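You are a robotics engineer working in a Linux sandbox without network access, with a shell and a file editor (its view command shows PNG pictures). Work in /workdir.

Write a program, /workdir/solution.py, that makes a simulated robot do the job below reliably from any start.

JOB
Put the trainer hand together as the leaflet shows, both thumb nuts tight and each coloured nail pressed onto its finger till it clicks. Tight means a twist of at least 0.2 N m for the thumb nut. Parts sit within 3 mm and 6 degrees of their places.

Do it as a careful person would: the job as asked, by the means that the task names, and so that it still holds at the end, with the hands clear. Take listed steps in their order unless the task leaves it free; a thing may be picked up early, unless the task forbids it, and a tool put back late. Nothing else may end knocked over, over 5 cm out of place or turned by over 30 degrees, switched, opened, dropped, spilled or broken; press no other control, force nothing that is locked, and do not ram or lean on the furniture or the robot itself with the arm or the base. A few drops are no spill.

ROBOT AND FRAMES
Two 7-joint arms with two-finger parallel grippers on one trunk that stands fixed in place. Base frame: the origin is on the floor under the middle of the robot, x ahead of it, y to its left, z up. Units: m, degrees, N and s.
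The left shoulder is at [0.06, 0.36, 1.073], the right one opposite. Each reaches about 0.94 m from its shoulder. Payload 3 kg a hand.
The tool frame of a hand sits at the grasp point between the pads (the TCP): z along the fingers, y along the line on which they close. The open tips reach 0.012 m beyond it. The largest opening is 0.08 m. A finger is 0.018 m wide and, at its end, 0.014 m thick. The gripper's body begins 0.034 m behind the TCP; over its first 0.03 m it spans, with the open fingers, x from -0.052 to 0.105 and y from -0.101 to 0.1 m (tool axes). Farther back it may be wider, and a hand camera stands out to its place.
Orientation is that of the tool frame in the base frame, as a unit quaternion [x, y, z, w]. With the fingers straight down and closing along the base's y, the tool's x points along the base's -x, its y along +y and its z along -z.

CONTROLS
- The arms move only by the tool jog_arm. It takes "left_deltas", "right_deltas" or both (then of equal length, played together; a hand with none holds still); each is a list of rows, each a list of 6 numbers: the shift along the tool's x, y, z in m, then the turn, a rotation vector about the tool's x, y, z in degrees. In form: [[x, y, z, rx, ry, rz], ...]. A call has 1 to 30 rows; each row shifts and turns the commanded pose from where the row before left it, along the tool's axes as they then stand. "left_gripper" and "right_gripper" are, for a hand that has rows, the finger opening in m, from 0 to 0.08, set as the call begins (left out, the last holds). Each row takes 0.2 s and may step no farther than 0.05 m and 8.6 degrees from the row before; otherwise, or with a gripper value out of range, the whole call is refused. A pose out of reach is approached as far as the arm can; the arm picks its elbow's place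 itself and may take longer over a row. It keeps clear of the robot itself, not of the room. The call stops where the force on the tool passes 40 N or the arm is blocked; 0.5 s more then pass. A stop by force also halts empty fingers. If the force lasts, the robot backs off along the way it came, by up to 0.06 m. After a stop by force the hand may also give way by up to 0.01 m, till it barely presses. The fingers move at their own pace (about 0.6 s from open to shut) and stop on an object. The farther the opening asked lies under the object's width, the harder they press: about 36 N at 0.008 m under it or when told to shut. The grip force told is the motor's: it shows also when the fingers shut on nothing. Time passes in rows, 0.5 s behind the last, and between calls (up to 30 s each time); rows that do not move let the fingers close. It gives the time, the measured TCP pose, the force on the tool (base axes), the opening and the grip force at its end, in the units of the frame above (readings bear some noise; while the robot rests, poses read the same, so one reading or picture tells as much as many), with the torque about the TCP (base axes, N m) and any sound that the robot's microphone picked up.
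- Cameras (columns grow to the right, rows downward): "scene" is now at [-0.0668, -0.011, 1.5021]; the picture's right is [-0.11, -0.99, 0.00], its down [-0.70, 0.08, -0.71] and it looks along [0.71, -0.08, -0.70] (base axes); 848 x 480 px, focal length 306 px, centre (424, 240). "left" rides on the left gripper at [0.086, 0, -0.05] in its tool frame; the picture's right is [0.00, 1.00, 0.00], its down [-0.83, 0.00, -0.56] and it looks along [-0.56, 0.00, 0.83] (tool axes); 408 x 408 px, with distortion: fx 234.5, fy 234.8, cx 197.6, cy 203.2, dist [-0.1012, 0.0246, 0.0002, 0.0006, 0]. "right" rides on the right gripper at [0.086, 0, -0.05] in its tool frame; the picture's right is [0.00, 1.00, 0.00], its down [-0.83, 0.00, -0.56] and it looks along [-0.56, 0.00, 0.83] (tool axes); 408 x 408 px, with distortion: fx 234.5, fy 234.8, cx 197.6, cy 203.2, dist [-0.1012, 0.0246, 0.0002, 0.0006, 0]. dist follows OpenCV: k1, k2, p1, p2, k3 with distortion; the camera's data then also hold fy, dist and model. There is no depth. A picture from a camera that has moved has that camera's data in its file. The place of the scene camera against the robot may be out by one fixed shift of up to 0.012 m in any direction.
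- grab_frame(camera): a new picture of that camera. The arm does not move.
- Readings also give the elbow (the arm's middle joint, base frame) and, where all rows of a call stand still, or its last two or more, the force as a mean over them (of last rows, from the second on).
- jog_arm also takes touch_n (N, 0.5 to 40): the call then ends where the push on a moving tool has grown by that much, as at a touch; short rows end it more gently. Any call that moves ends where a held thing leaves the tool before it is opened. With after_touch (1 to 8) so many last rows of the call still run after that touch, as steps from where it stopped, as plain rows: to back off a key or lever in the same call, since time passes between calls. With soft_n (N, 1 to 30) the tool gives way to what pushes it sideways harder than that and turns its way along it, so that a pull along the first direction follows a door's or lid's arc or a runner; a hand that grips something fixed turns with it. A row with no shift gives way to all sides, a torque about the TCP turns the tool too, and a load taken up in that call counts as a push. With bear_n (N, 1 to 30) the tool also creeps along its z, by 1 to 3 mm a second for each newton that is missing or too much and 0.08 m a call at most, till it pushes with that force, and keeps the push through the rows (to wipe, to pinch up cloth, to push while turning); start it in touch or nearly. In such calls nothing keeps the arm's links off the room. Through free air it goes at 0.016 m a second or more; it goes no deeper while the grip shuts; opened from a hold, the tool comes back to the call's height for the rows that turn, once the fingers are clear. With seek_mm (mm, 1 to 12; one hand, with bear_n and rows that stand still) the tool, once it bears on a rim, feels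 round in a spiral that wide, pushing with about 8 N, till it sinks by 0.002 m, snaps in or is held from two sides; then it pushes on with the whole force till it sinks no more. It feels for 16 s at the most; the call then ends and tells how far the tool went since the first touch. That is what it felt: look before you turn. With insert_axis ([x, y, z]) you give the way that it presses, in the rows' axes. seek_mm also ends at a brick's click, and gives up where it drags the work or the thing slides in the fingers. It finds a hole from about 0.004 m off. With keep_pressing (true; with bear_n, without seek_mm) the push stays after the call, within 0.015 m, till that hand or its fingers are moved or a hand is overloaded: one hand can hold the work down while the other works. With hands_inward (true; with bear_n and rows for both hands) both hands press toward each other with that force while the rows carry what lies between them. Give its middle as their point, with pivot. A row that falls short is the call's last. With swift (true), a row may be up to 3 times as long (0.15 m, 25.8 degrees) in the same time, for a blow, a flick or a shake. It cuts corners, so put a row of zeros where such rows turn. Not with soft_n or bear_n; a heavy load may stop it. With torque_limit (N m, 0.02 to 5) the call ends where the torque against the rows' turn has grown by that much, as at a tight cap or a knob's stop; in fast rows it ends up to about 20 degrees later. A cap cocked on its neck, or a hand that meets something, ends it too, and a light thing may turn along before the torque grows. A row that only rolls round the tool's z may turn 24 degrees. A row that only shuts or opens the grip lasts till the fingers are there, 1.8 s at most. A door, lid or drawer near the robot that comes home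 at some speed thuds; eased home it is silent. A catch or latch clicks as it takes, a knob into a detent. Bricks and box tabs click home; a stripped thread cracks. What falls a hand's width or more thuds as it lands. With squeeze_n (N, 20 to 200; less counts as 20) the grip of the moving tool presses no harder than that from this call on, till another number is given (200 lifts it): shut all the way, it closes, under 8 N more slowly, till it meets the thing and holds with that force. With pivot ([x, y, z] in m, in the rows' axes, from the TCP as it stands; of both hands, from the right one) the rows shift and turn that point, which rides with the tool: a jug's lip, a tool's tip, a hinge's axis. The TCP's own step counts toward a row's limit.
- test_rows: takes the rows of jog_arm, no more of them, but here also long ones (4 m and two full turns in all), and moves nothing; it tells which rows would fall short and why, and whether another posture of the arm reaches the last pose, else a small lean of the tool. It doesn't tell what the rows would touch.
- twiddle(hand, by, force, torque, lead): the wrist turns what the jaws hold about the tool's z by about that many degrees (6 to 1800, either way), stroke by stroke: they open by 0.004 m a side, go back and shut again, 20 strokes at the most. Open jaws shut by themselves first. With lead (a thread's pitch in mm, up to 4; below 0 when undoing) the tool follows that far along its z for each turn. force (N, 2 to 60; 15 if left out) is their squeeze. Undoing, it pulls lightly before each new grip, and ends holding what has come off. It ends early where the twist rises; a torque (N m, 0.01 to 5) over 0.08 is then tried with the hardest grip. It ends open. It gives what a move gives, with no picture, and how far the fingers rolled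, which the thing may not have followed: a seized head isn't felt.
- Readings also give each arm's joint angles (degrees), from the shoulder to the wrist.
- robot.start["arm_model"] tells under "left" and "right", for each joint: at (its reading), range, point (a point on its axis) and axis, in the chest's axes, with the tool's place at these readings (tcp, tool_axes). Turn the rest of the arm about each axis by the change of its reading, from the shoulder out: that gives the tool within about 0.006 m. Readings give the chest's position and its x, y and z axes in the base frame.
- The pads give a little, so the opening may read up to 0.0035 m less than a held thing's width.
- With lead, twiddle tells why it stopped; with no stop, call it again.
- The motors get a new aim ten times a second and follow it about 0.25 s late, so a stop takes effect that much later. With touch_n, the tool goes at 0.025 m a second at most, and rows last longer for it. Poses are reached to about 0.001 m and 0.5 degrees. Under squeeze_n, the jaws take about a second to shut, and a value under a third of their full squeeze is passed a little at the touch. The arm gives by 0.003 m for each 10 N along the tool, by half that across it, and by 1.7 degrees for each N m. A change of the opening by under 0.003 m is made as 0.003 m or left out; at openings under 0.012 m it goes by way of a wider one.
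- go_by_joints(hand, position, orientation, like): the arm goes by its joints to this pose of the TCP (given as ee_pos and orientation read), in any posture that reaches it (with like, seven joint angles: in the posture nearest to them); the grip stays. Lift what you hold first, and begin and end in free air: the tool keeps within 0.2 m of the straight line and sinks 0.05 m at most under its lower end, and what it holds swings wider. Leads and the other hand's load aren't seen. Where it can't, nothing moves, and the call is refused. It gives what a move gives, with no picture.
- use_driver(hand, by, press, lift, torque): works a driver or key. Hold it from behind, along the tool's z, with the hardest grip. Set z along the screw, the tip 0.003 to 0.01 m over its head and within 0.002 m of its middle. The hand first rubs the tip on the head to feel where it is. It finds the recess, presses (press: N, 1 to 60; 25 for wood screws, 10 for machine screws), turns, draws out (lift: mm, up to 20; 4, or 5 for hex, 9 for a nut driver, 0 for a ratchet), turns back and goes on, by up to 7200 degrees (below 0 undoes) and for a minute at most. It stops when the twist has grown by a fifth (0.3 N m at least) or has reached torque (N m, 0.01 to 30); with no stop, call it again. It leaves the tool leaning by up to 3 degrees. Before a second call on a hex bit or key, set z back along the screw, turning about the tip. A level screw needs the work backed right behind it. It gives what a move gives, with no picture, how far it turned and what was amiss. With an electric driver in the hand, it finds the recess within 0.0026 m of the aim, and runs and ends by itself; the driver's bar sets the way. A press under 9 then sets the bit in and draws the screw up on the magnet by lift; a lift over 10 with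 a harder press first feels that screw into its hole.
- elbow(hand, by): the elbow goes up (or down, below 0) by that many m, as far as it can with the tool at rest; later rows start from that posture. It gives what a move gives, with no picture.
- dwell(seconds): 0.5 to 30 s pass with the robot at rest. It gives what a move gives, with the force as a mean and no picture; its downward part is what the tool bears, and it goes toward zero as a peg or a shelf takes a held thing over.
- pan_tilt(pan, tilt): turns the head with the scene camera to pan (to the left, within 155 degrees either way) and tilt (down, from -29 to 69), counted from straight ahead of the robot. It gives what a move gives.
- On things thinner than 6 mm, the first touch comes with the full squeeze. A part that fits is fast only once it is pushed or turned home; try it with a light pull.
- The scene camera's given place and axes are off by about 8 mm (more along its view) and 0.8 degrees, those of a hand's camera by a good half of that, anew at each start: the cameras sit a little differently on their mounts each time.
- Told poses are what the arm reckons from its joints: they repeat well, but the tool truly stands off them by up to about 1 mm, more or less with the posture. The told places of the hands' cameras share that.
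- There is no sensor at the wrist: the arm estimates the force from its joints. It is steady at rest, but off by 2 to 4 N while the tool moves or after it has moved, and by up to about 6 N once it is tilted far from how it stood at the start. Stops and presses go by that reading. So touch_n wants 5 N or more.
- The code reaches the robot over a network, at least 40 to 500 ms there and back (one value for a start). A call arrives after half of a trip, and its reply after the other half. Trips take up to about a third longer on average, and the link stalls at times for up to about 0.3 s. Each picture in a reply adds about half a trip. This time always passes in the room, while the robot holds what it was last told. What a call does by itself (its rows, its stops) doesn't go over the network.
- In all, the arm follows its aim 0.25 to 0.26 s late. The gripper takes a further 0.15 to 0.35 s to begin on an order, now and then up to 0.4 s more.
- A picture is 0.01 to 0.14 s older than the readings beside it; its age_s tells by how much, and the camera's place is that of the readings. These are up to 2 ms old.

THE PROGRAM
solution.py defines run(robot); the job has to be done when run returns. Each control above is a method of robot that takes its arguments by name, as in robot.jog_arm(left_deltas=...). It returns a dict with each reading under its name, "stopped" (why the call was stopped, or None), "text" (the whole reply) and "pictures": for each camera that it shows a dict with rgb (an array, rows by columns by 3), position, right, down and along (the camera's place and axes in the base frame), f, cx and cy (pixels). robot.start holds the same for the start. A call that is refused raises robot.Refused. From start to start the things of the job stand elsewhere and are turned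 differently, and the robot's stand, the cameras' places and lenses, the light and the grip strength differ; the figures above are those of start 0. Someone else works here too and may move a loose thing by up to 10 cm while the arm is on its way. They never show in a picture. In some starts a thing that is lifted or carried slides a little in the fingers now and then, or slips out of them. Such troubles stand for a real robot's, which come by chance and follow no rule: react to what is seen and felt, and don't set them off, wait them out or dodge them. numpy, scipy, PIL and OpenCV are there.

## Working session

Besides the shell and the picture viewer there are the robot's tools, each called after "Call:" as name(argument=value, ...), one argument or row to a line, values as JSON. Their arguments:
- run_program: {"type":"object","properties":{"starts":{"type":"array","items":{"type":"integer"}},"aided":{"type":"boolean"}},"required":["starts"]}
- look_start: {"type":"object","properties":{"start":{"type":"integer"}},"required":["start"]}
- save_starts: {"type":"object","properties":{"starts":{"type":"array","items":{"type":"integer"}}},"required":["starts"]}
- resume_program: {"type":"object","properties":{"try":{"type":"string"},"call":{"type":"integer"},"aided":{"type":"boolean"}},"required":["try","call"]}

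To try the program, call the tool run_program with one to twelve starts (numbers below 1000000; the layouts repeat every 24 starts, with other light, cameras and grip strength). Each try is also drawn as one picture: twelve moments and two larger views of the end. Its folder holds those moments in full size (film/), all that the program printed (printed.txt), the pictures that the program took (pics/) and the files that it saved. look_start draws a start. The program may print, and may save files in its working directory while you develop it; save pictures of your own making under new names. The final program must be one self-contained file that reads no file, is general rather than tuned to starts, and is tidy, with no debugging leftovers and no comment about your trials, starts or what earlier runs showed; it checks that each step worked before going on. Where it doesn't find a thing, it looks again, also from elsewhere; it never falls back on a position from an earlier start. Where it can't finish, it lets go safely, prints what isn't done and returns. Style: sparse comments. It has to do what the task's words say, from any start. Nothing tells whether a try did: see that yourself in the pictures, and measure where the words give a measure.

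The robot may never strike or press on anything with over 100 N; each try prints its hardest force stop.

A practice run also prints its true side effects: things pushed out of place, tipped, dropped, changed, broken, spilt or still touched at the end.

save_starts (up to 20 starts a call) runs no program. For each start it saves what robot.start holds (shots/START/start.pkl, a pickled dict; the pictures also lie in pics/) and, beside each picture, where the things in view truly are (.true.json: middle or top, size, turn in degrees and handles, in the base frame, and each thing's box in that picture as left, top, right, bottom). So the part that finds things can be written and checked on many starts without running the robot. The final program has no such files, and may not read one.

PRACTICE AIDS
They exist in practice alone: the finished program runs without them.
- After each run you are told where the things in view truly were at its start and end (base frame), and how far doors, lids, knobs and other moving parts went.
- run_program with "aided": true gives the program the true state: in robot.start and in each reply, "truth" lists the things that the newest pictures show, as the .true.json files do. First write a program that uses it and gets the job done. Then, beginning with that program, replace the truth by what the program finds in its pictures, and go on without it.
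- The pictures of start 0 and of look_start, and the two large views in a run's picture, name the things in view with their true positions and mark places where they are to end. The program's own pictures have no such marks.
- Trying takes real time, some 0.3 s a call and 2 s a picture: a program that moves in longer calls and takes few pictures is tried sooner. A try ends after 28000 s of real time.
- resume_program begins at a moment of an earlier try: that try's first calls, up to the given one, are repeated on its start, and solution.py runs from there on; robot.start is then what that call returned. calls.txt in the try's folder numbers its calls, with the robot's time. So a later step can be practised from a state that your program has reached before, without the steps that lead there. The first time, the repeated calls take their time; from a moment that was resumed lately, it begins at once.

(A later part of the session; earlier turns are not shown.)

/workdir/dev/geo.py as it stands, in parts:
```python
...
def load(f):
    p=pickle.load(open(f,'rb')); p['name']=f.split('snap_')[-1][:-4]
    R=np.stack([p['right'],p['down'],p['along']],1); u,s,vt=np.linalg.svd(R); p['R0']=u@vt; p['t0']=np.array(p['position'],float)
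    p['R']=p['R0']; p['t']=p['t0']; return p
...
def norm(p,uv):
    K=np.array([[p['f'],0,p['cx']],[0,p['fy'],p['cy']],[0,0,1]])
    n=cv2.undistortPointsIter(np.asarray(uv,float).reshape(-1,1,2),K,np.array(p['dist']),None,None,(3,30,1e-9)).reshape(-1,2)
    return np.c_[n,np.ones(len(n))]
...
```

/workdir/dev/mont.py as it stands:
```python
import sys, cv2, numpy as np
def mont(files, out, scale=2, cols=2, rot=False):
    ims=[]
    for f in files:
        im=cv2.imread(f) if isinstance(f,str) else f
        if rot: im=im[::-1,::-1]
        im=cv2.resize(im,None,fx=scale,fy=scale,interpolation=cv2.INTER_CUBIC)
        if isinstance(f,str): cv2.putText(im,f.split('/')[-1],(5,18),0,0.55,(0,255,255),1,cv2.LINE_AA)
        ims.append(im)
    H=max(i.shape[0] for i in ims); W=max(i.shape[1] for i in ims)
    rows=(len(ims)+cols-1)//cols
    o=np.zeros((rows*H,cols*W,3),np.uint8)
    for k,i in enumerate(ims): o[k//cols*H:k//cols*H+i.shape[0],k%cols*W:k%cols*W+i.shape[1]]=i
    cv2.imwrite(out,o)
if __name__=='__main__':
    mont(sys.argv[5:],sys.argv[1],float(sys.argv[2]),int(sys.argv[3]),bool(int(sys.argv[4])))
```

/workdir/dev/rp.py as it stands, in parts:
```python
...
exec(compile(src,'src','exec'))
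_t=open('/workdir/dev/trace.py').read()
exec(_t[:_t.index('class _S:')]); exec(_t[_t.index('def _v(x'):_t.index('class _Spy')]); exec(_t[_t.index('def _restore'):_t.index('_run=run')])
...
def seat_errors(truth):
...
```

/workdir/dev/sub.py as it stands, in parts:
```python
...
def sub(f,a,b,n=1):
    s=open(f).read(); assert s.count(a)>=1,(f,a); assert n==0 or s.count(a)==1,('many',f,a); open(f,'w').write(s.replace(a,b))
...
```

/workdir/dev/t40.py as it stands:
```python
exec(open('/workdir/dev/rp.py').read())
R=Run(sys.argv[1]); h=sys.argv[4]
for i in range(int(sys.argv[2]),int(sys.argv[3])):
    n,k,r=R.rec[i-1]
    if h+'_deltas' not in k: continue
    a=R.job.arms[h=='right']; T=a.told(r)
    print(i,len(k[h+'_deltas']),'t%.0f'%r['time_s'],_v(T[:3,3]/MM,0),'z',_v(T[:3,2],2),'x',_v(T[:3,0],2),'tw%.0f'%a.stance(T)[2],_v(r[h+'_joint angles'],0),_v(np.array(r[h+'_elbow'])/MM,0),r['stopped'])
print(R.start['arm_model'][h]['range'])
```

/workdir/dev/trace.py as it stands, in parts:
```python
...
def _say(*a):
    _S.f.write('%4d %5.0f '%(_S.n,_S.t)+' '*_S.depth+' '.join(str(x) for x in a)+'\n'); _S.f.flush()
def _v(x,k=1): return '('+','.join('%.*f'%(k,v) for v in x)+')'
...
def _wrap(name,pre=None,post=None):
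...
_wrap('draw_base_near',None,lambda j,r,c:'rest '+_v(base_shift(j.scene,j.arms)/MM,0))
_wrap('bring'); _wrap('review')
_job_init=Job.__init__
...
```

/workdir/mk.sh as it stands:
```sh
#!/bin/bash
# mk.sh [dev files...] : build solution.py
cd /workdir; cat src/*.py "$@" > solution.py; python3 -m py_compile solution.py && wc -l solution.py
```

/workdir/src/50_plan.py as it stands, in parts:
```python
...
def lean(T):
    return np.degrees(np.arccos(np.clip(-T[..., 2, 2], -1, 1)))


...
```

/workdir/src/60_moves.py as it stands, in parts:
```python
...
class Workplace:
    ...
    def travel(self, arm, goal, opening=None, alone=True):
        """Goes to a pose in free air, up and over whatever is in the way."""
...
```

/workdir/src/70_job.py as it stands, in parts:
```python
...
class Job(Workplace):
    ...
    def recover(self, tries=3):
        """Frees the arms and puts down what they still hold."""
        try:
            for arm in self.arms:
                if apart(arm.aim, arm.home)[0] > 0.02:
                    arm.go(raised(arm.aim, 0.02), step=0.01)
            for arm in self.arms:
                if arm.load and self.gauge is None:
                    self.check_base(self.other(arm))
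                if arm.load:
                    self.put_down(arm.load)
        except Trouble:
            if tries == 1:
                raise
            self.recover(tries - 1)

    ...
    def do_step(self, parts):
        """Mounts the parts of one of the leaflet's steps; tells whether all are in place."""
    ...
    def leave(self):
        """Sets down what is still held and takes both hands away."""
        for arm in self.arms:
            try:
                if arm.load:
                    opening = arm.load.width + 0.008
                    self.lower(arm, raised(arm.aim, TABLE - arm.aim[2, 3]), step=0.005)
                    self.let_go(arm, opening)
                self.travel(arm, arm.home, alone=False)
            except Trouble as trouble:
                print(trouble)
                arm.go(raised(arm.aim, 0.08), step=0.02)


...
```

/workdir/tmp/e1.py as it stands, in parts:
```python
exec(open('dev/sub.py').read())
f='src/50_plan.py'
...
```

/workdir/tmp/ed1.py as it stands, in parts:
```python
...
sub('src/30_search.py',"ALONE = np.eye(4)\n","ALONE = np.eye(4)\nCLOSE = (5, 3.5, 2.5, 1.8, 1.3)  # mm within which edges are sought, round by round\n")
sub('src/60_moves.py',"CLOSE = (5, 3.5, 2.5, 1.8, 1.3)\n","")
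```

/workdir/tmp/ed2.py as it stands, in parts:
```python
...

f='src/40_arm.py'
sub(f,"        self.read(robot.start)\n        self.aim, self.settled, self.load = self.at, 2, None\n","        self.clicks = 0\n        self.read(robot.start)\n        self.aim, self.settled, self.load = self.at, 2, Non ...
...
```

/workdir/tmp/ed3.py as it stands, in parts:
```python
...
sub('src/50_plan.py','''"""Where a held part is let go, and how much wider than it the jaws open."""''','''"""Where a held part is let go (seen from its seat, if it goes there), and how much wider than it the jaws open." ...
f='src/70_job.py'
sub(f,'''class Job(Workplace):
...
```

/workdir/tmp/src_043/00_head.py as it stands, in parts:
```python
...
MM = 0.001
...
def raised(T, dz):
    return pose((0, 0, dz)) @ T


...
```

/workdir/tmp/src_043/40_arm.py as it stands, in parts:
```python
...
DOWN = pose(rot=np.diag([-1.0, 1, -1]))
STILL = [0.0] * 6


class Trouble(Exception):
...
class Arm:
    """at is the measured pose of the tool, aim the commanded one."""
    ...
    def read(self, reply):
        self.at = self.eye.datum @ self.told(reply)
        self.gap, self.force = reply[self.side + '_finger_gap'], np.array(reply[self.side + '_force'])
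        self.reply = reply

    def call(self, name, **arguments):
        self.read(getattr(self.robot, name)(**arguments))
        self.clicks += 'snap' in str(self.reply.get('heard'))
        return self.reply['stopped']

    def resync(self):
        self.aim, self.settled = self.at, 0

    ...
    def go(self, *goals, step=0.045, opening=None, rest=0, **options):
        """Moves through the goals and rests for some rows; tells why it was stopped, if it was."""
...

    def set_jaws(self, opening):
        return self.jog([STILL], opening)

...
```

```bash
cd /workdir && cat > dev/t41.py <<'EOF'
# final true seat offsets, per part: mean and spread
exec(open('/workdir/dev/rp.py').read())
E={}
for d in sorted(sum([glob.glob(f'/workdir/runs/{a}_start*') for a in sys.argv[1:]],[])):
    rec=pickle.load(open(d+'/rec.pkl','rb'))['rec']; last={}
    for n,k,r in rec[-50:]:
        if n=='grab_frame' and r.get('truth'): last.update(seat_errors(r['truth']))
    for n,(c,dy,t) in last.items(): E.setdefault(n,[]).append((*c,dy))
for n,A in E.items():
    A=np.array(A); m=A.mean(0); print('%-14s'%n,len(A),'mean',_v(m),'sd',_v(A.std(0)),'max dev %.1f'%np.linalg.norm((A-m)[:,:2],axis=1).max(),'max yaw %.0f'%abs(A[:,3]).max())
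EOF
python3 dev/t41.py 039 049
```

```text
cushion        24 mean (-0.6,0.9,0.2,-0.2) sd (0.5,0.6,0.0,0.5) max dev 2.0 max yaw 1
palm           24 mean (-0.1,1.8,0.3,0.2) sd (0.6,0.5,0.0,0.7) max dev 1.3 max yaw 1
thumb          24 mean (-0.6,-1.5,-0.2,0.5) sd (0.6,0.6,0.0,1.2) max dev 1.5 max yaw 3
little finger  24 mean (-2.5,0.4,-0.2,0.3) sd (0.6,0.7,0.0,1.2) max dev 1.6 max yaw 2
middle finger  24 mean (-2.1,-0.5,-0.2,-0.1) sd (0.6,0.7,0.0,0.9) max dev 1.7 max yaw 2
index finger   24 mean (-2.0,-1.2,-0.2,-0.6) sd (0.6,0.8,0.0,1.1) max dev 1.9 max yaw 3
ring finger    24 mean (-2.3,-0.3,-0.2,-0.0) sd (0.6,0.6,0.0,0.8) max dev 1.6 max yaw 2
back           24 mean (-0.2,1.1,0.5,0.3) sd (0.6,0.7,0.0,0.6) max dev 1.4 max yaw 1
cuff           24 mean (-0.8,1.1,1.5,0.3) sd (0.8,0.8,0.0,0.6) max dev 2.7 max yaw 1
front nut      24 mean (-0.5,1.0,0.5,0.0) sd (0.5,0.4,0.0,0.0) max dev 1.0 max yaw 0
rear nut       24 mean (-0.7,1.1,1.1,0.0) sd (0.7,0.3,0.0,0.0) max dev 1.4 max yaw 0
purple nail    24 mean (-1.2,-1.2,0.4,0.6) sd (0.7,1.0,0.0,1.9) max dev 2.8 max yaw 3
teal nail      23 mean (-2.5,-0.7,0.4,-0.6) sd (0.5,1.2,0.0,2.0) max dev 2.2 max yaw 4
red nail       24 mean (-2.6,-1.3,0.4,-0.2) sd (0.6,1.0,0.0,1.5) max dev 2.2 max yaw 4
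yellow nail    23 mean (-2.7,-0.3,0.4,-0.2) sd (0.6,0.9,0.0,1.8) max dev 2.6 max yaw 5
blue nail      3 mean (-2.8,0.4,0.4,0.3) sd (0.6,1.0,0.0,1.7) max dev 1.4 max yaw 2
```

```bash
cd /workdir && cat > dev/t42.py <<'EOF'
import pickle,glob,sys,numpy as np
np.set_printoptions(suppress=True,linewidth=200)
lim=np.array([[-164.0, 164.0], [-99.0, 99.0], [-164.0, 164.0], [6.0, 174.0], [-164.0, 164.0], [-33.0, 179.0], [-209.0, 119.0]])
for d in sorted(sum([glob.glob(f'/workdir/runs/{a}_start*') for a in sys.argv[1:]],[])):
    D=pickle.load(open(d+'/rec.pkl','rb')); rec=D['rec']; out=[]
    for h in ('left','right'):
        rs=[r for n,k,r in rec if h+'_joint angles' in r]; J=np.array([r[h+'_joint angles'] for r in rs]); P=np.array([r[h+'_ee_pos'] for r in rs]); lim=np.array(D['start']['arm_model'][h]['range'])
        home=np.linalg.norm(np.abs(P)-(.5,.45,.98),axis=1)<.01; m=np.minimum(J-lim[:,0],lim[:,1]-J).min(0)
        out.append('%s j1 %.0f..%.0f home j3 %.0f..%.0f margin j%d %.0f'%(h[0],J[:,0].min(),J[:,0].max(),J[home,2].min(),J[home,2].max(),m.argmin()+1,m.min()))
    print(d.split('/')[-1],' | '.join(out))
EOF
python3 dev/t42.py 049; python3 dev/t40.py 049_start100 528 690 left | cut -d' ' -f1,4,10,11| awk 'NR<3||NR%4==0'; python3 dev/t40.py 049_start100 1 516 left | grep -E "\((49.|50.),4[45].,9[78].\)" | cut -d' ' -f1,4,10,11;  python3 dev/t40.py 049_start100 1 516 right | grep -E "\((49.|50.),-4[45].,9[78].\)" | cut -d' ' -f1,4,10,11
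```

```text
049_start100 l j1 -40..164 home j3 -58..29 margin j2 -0 | r j1 -134..65 home j3 -64..122 margin j7 10
049_start101 l j1 -6..45 home j3 -36..-6 margin j7 14 | r j1 -14..46 home j3 -29..-6 margin j2 26
049_start102 l j1 -15..42 home j3 -24..-4 margin j7 17 | r j1 -29..33 home j3 -8..-4 margin j7 17
049_start103 l j1 -15..69 home j3 -67..-1 margin j7 16 | r j1 -34..62 home j3 -63..23 margin j7 10
049_start104 l j1 -8..47 home j3 -36..-3 margin j7 17 | r j1 -16..38 home j3 -14..-7 margin j2 16
049_start105 l j1 -18..44 home j3 -34..-3 margin j7 12 | r j1 -16..46 home j3 -16..-6 margin j7 29
049_start106 l j1 -13..64 home j3 -62..-8 margin j7 12 | r j1 -43..40 home j3 -11..32 margin j2 21
049_start107 l j1 -7..41 home j3 -34..-4 margin j6 9 | r j1 -28..42 home j3 -18..-8 margin j7 17
049_start96 l j1 -25..35 home j3 -17..-4 margin j2 20 | r j1 -38..35 home j3 -13..-5 margin j7 16
049_start97 l j1 -33..41 home j3 -34..-4 margin j7 14 | r j1 -19..45 home j3 -30..-7 margin j2 27
049_start98 l j1 -10..48 home j3 -39..-4 margin j7 13 | r j1 -22..46 home j3 -19..-6 margin j4 30
049_start99 l j1 -10..44 home j3 -21..-4 margin j7 16 | r j1 -33..36 home j3 -14..-7 margin j7 10
528 (502,449,981) (44,-16,-55,143,-18,47,2) (77,437,1390)
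536 (676,-6,870) (52,47,-27,84,24,55,-17) (263,163,1236)
540 (592,-211,772) (53,69,-12,53,14,60,-46) (268,111,1109)
546 (591,-177,753) (54,65,-14,65,17,53,-50) (263,112,1136)
551 (617,-112,832) (64,55,-32,79,32,55,45) (230,111,1199)
556 (614,-160,838) (58,58,-23,68,23,59,-8) (250,116,1178)
562 (616,-111,805) (54,53,-18,80,18,50,-44) (258,133,1200)
566 (616,-112,804) (54,53,-17,80,18,49,-44) (258,133,1199)
571 (615,-159,840) (58,57,-23,68,23,59,-8) (249,116,1180)
18 (500,450,980) (-1,-10,-11,144,-2,45,-10) (87,376,1398)
42 (501,451,979) (-2,-9,-10,144,-2,45,-10) (89,375,1398)
110 (499,449,980) (2,-10,-14,144,-3,45,-9) (85,379,1398)
324 (500,452,979) (-40,-10,29,144,7,46,-18) (97,339,1397)
422 (498,449,980) (-1,-10,-11,144,-2,45,-10) (85,376,1398)
478 (500,449,979) (4,-10,-15,144,-3,46,-9) (88,380,1398)
1 (500,-450,980) (-5,-9,-7,144,-2,46,-10) (89,-372,1398)
38 (500,-450,980) (0,-10,-12,144,-2,45,-10) (87,-377,1398)
59 (499,-450,980) (-1,-10,-11,144,-2,45,-10) (87,-376,1398)
261 (501,-449,980) (2,-9,-14,144,-3,46,-9) (88,-379,1398)
356 (500,-450,980) (52,-21,-64,143,-25,49,6) (71,-468,1381)
465 (499,-450,980) (-5,-10,-7,144,-2,45,-10) (86,-372,1398)
```

```bash
cd /workdir && python3 - <<'EOF'
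exec(open('dev/sub.py').read())
f='src/40_arm.py'
sub(f,"STILL = [0.0] * 6\n","STILL = [0.0] * 6\nHOME_JOINTS = [0, -10, -10, 144, 0, 45, -10]\n")
sub(f,"""        self.reply = reply
""","""        self.joints, self.reply = np.array(reply[self.side + '_joint angles']), reply
""")
sub(f,"""    def set_jaws(self""",'''    def unwind(self):
        """Goes home by the joints, as the shoulder winds up over time until it meets its stop."""
        try:
            self.call('go_by_joints', hand=self.side, position=self.home[:3, 3].tolist(),
                      orientation=Rotation.from_matrix(self.home[:3, :3]).as_quat().tolist(), like=HOME_JOINTS)
        except self.robot.Refused as refusal:
            print(refusal)
        self.resync()

    def set_jaws(self''')
sub('src/60_moves.py',"""            self.travel(arm, arm.home, alone=False)
""","""            self.travel(arm, arm.home, alone=False)
            if np.abs(arm.joints - HOME_JOINTS).max() > 18:
                arm.unwind()
""")
sub('src/70_job.py',"""            for arm in self.arms:
                if arm.load and self.gauge is None:""","""            for arm in self.arms:
                if np.abs(arm.joints[[0, 2, 4]]).max() > 130 and not arm.go(raised(arm.aim, max(0.95 - arm.aim[2, 3], 0)), step=0.02):
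                    arm.unwind()
            for arm in self.arms:
                if arm.load and self.gauge is None:""")
sub('dev/trace.py',"_wrap('bring');","""_unw=Arm.unwind
def _uw(a):
    j0=a.joints; _unw(a); _say('unwind',a.side,_v(j0,0),_v(a.joints,0),_v(a.at[:3,3]/MM,0),a.reply['stopped'])
Arm.unwind=_uw
_wrap('bring');""")
EOF
cat > tmp/cfg.py <<'EOF'
def _asm(j): j.do_step([p for p in j.scene.steps[-1] if not p.mounted])
Job.assemble=_asm
EOF
python3 dev/res.py 049_start100 676 && ./mk.sh dev/trace.py dev/_state.py tmp/cfg.py
```

```text
('pick', 'yellow nail', 676)
2221 solution.py
```

Call:
resume_program(
  try="049_start100",
  call=676,
  aided=true,
)

```text
start 100: the program ran to its end; ended at 1381 s after 100 calls; force stops 0; side effects: none; picture: runs/050_start100/film.png
truly, at the start (base frame, m): trainer hand base middle [0.766, -0.093, 0.777], turned -91.0 degrees; hand cushion middle [0.812, 0.105, 0.76], turned -95.0 degrees; trainer palm middle [0.819, 0.194, 0.766], turned -95.0 degrees; trainer hand back middle [0.828, 0.295, 0.76], turned -95.0 degrees; wrist cuff middle [0.674, 0.359, 0.755], turned 75.0 degrees; trainer thumb middle [0.815, -0.414, 0.762], turned -91.0 degrees; trainer medium finger middle [0.815, -0.266, 0.763], turned 69.0 degrees; trainer long finger middle [0.818, -0.314, 0.763], turned -91.0 degrees; trainer medium finger middle [0.814, -0.464, 0.763], turned -91.0 degrees; trainer short finger middle [0.816, -0.364, 0.762], turned -91.0 degrees; thumb nut middle [0.686, 0.244, 0.755], turned -8.0 degrees; thumb nut middle [0.72, 0.159, 0.755], turned -9.0 degrees; purple trainer nail middle [0.708, -0.362, 0.763], turned -91.0 degrees; red trainer nail middle [0.706, -0.462, 0.763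], turned -91.0 degrees; teal trainer nail middle [0.71, -0.262, 0.763], turned -91.0 degrees; yellow trainer nail middle [0.709, -0.312, 0.763], turned -91.0 degrees
truly, at the end (base frame, m): trainer hand base middle [0.669, -0.046, 0.777], turned -91.0 degrees; hand cushion middle [0.719, -0.059, 0.759], turned -91.0 degrees; trainer palm middle [0.719, -0.053, 0.775], turned -90.0 degrees; trainer hand back middle [0.718, -0.054, 0.791], turned -90.0 degrees; wrist cuff middle [0.756, -0.059, 0.791], turned 89.0 degrees; trainer thumb middle [0.691, 0.014, 0.781], turned -152.0 degrees; trainer medium finger middle [0.633, -0.073, 0.781], turned -83.0 degrees; trainer long finger middle [0.626, -0.042, 0.781], turned -98.0 degrees; trainer medium finger middle [0.635, -0.012, 0.781], turned -113.0 degrees; trainer short finger middle [0.642, -0.102, 0.781], turned -69.0 degrees; thumb nut middle [0.701, -0.059, 0.803], turned -34.0 degrees; thumb nut middle [0.757, -0.059, 0.808], turned -17.0 degrees; purple trainer nail middle [0.677, 0.04, 0.788], turned -151.0 degrees; red trainer nail middle [0.602, 0.002, 0.788], turned -113.0 degrees; teal trainer nail middle [0.583, -0.036, 0.788], turned -96.0 degrees; yellow trainer nail middle [0.596, -0.077, 0.788], turned -86.0 degrees
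the left arm did not get there: it fell short
The trainer hand is together.
sim 1381 s, cpu 10 s, calls 97
```

```bash
cd /workdir && grep -v "track_base\|track_host\|grasp" runs/050_start100/trace.txt | sed -E 's/ +/ /g' | cut -c1-130 | head -40
```

```text
 0 0 mount yellow nail
 4 1234 inspect yellow nail True score0.91 n142 area319 err(0.0,-0.2,-0.6) yaw179.4 tilt 179/179 at(747,-182,742) gap0.26
 4 1234 pick yellow nail r G(13,0,-9) lean1/180 open12 room1.2 c9.3
 14 1247 hand_over 
 18 1257 look_in_hand score0.39/0.46/0.48 n44 moved(0.0,0.0,-0.0)(0.0,0.0,0.0) err(-0.3,-0.1,-0.0) yaw156.2 tilt 90/91
 23 1269 hand_over yellow nail l G(-8,0,9) lean-1/0 open-15 room0.0 c7.0
 23 1269 put_down yellow nail l G(-8,0,9) lean-1/0 open-15 room0.0 c7.0
 25 1280 unwind right (-134,17,122,143,-19,48,3) (-3,-10,-8,144,-2,46,-10) (500,-450,981) None
 27 1285 put_down !! Trouble the left arm did not get there: it fell short
 27 1285 bring !! Trouble the left arm did not get there: it fell short
 27 1285 recover 
 30 1293 unwind left (164,-85,-91,88,-77,66,5) (-0,-10,-11,144,-2,45,-10) (501,451,980) None
 34 1297 put_down yellow nail l G(-8,0,9) lean-1/0 open-15 room0.0 c7.0
 39 1311 put_down at(590,-175,743)
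 46 1320 inspect yellow nail True score0.94 n112 area327 err(-0.0,-0.1,-0.3) yaw0.8 tilt 1/0 at(589,-177,743) gap0.26
 52 1329 pick yellow nail l G(2,0,13) lean1/0 open12 room0.7 c3.9
 60 1338 place lift6.3 lean0 play6 c4.5
 65 1344 look_in_hand score0.49/0.55/0.55 n27 moved(0.1,-0.1,-0.1)(-0.0,0.4,-0.1) err(0.4,-0.3,-0.7) yaw0.2 tilt 0/1
 72 1350 poise off(0.1,-0.0,0.1) miss(-0.6,-0.6)
 78 1355 inspect yellow nail True err(0.0,-0.3,-0.1) yaw-0.4 tilt 2/0 seat(1.2,1.8,1.7,2.1) rel(-1.2,0.2,1.8)(0.2,1.7,-2.1) TRUE(-
 86 1367 ~ jog_arm {} None HEARD snap F (-4,5,22) z63.3 gap0.0 []
 87 1369 press_home True
 91 1372 inspect yellow nail True err(0.9,-0.9,-0.1) yaw-0.3 tilt 2/0 seat(1.1,0.8,1.6,3.1) rel(-1.1,-0.1,0.8)(-0.3,1.5,-3.1) TRUE
 95 1375 inspect yellow nail True err(0.8,-0.8,0.0) yaw-0.6 tilt 1/0 seat(0.9,0.7,0.7,3.4) rel(-0.9,-0.0,0.7)(-0.2,0.6,-3.4) TRUE(
```

```bash
cd /workdir && cat > dev/t43.py <<'EOF'
# slips per carry
import glob,sys,re,numpy as np
from collections import defaultdict
S=defaultdict(lambda:[0,0,0]); 
for d in sorted(sum([glob.glob(f'/workdir/runs/{a}_start*') for a in sys.argv[1:]],[])):
    cur=None; ev=[]
    for l in open(d+'/trace.txt'):
        m=re.search(r'pick (.*) [lr] G\((.*?),(.*?),(.*?)\) lean(\d+)/(\d+)',l)
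        if m:
            k=m[1].split()[-1].replace('thumb','finger')
            if k=='nail': k+=' z%s'%('>=12' if int(m[4])>=12 else '10' if int(m[4])>=10 else '<=9' if int(m[4])>0 else 'inv')
            cur=k; S[k][0]+=1
        if cur and re.search(r'bring !! .*slipped',l): S[cur][1]+=1; ev.append('%s OUT@%s'%(cur,l.split()[0])); cur=None
        m=re.search(r'look_in_hand .*moved\((.*?)\)\((.*?)\)',l)
        if m and cur:
            t,r=(np.array(x.split(','),float) for x in m.groups())
            if np.linalg.norm(t)>2.5 or np.linalg.norm(r)>6: S[cur][2]+=1; ev.append('%s slid%.0f/%.0f'%(cur,np.linalg.norm(t),np.linalg.norm(r)))
    if ev: print(d.split('/')[-1],ev)
for k,v in sorted(S.items()): print(k,v)
EOF
python3 dev/t43.py 026 039 043 049
```

```text
026_start48 ['finger slid3/2', 'cuff slid3/5', 'nut slid2/6', 'nut slid4/4', 'nail z>=12 OUT@622']
026_start51 ['cuff slid7/16']
026_start55 ['finger OUT@208', 'nail z>=12 OUT@907']
026_start62 ['palm slid4/4', 'finger slid5/4', 'cuff slid2/7', 'nut slid1/18', 'nail z>=12 OUT@445']
026_start65 ['cushion OUT@69', 'finger OUT@142', 'finger OUT@167', 'back slid4/4']
026_start67 ['finger slid18/9', 'finger slid4/4', 'finger slid5/3', 'finger slid3/2', 'finger slid5/5', 'cuff OUT@556', 'cuff slid14/3', 'cuff OUT@600']
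026_start68 ['finger slid3/3', 'finger slid3/3', 'nut OUT@382', 'nut OUT@432']
039_start1 ['finger slid7/4']
039_start10 ['finger slid2/6', 'nail z<=9 OUT@525']
039_start18 ['cushion slid7/9']
039_start21 ['cuff slid6/19']
039_start22 ['cuff slid5/15']
039_start64 ['finger slid2/6']
043_start0 ['cushion slid3/0']
043_start12 ['finger OUT@151', 'finger slid3/2', 'finger OUT@268', 'nut OUT@407']
043_start14 ['cushion OUT@75', 'finger OUT@267', 'nut slid2/19']
043_start17 ['finger OUT@120']
043_start22 ['cushion slid3/1']
043_start23 ['palm slid3/3']
043_start3 ['finger slid3/2', 'finger OUT@314', 'finger OUT@377', 'finger slid1/7', 'cuff slid5/17']
043_start9 ['finger OUT@213']
049_start100 ['cuff OUT@300', 'nail z>=12 OUT@495', 'nail z>=12 OUT@667']
049_start103 ['nail z>=12 OUT@601']
049_start104 ['cuff slid5/14']
049_start106 ['nut OUT@336', 'nail z>=12 OUT@593']
049_start96 ['palm slid16/2', 'finger slid3/2']
049_start98 ['finger slid3/2']
049_start99 ['cuff slid5/15']
back [48, 0, 1]
cuff [60, 3, 9]
cushion [52, 2, 3]
finger [288, 10, 17]
nail z10 [37, 0, 0]
nail z<=9 [93, 1, 0]
nail z>=12 [197, 7, 0]
nail zinv [6, 0, 0]
nut [106, 4, 4]
palm [48, 0, 3]
```

```bash
cd /workdir; cp -r src tmp/src_051; ./mk.sh dev/trace.py
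```

```text
2214 solution.py
```

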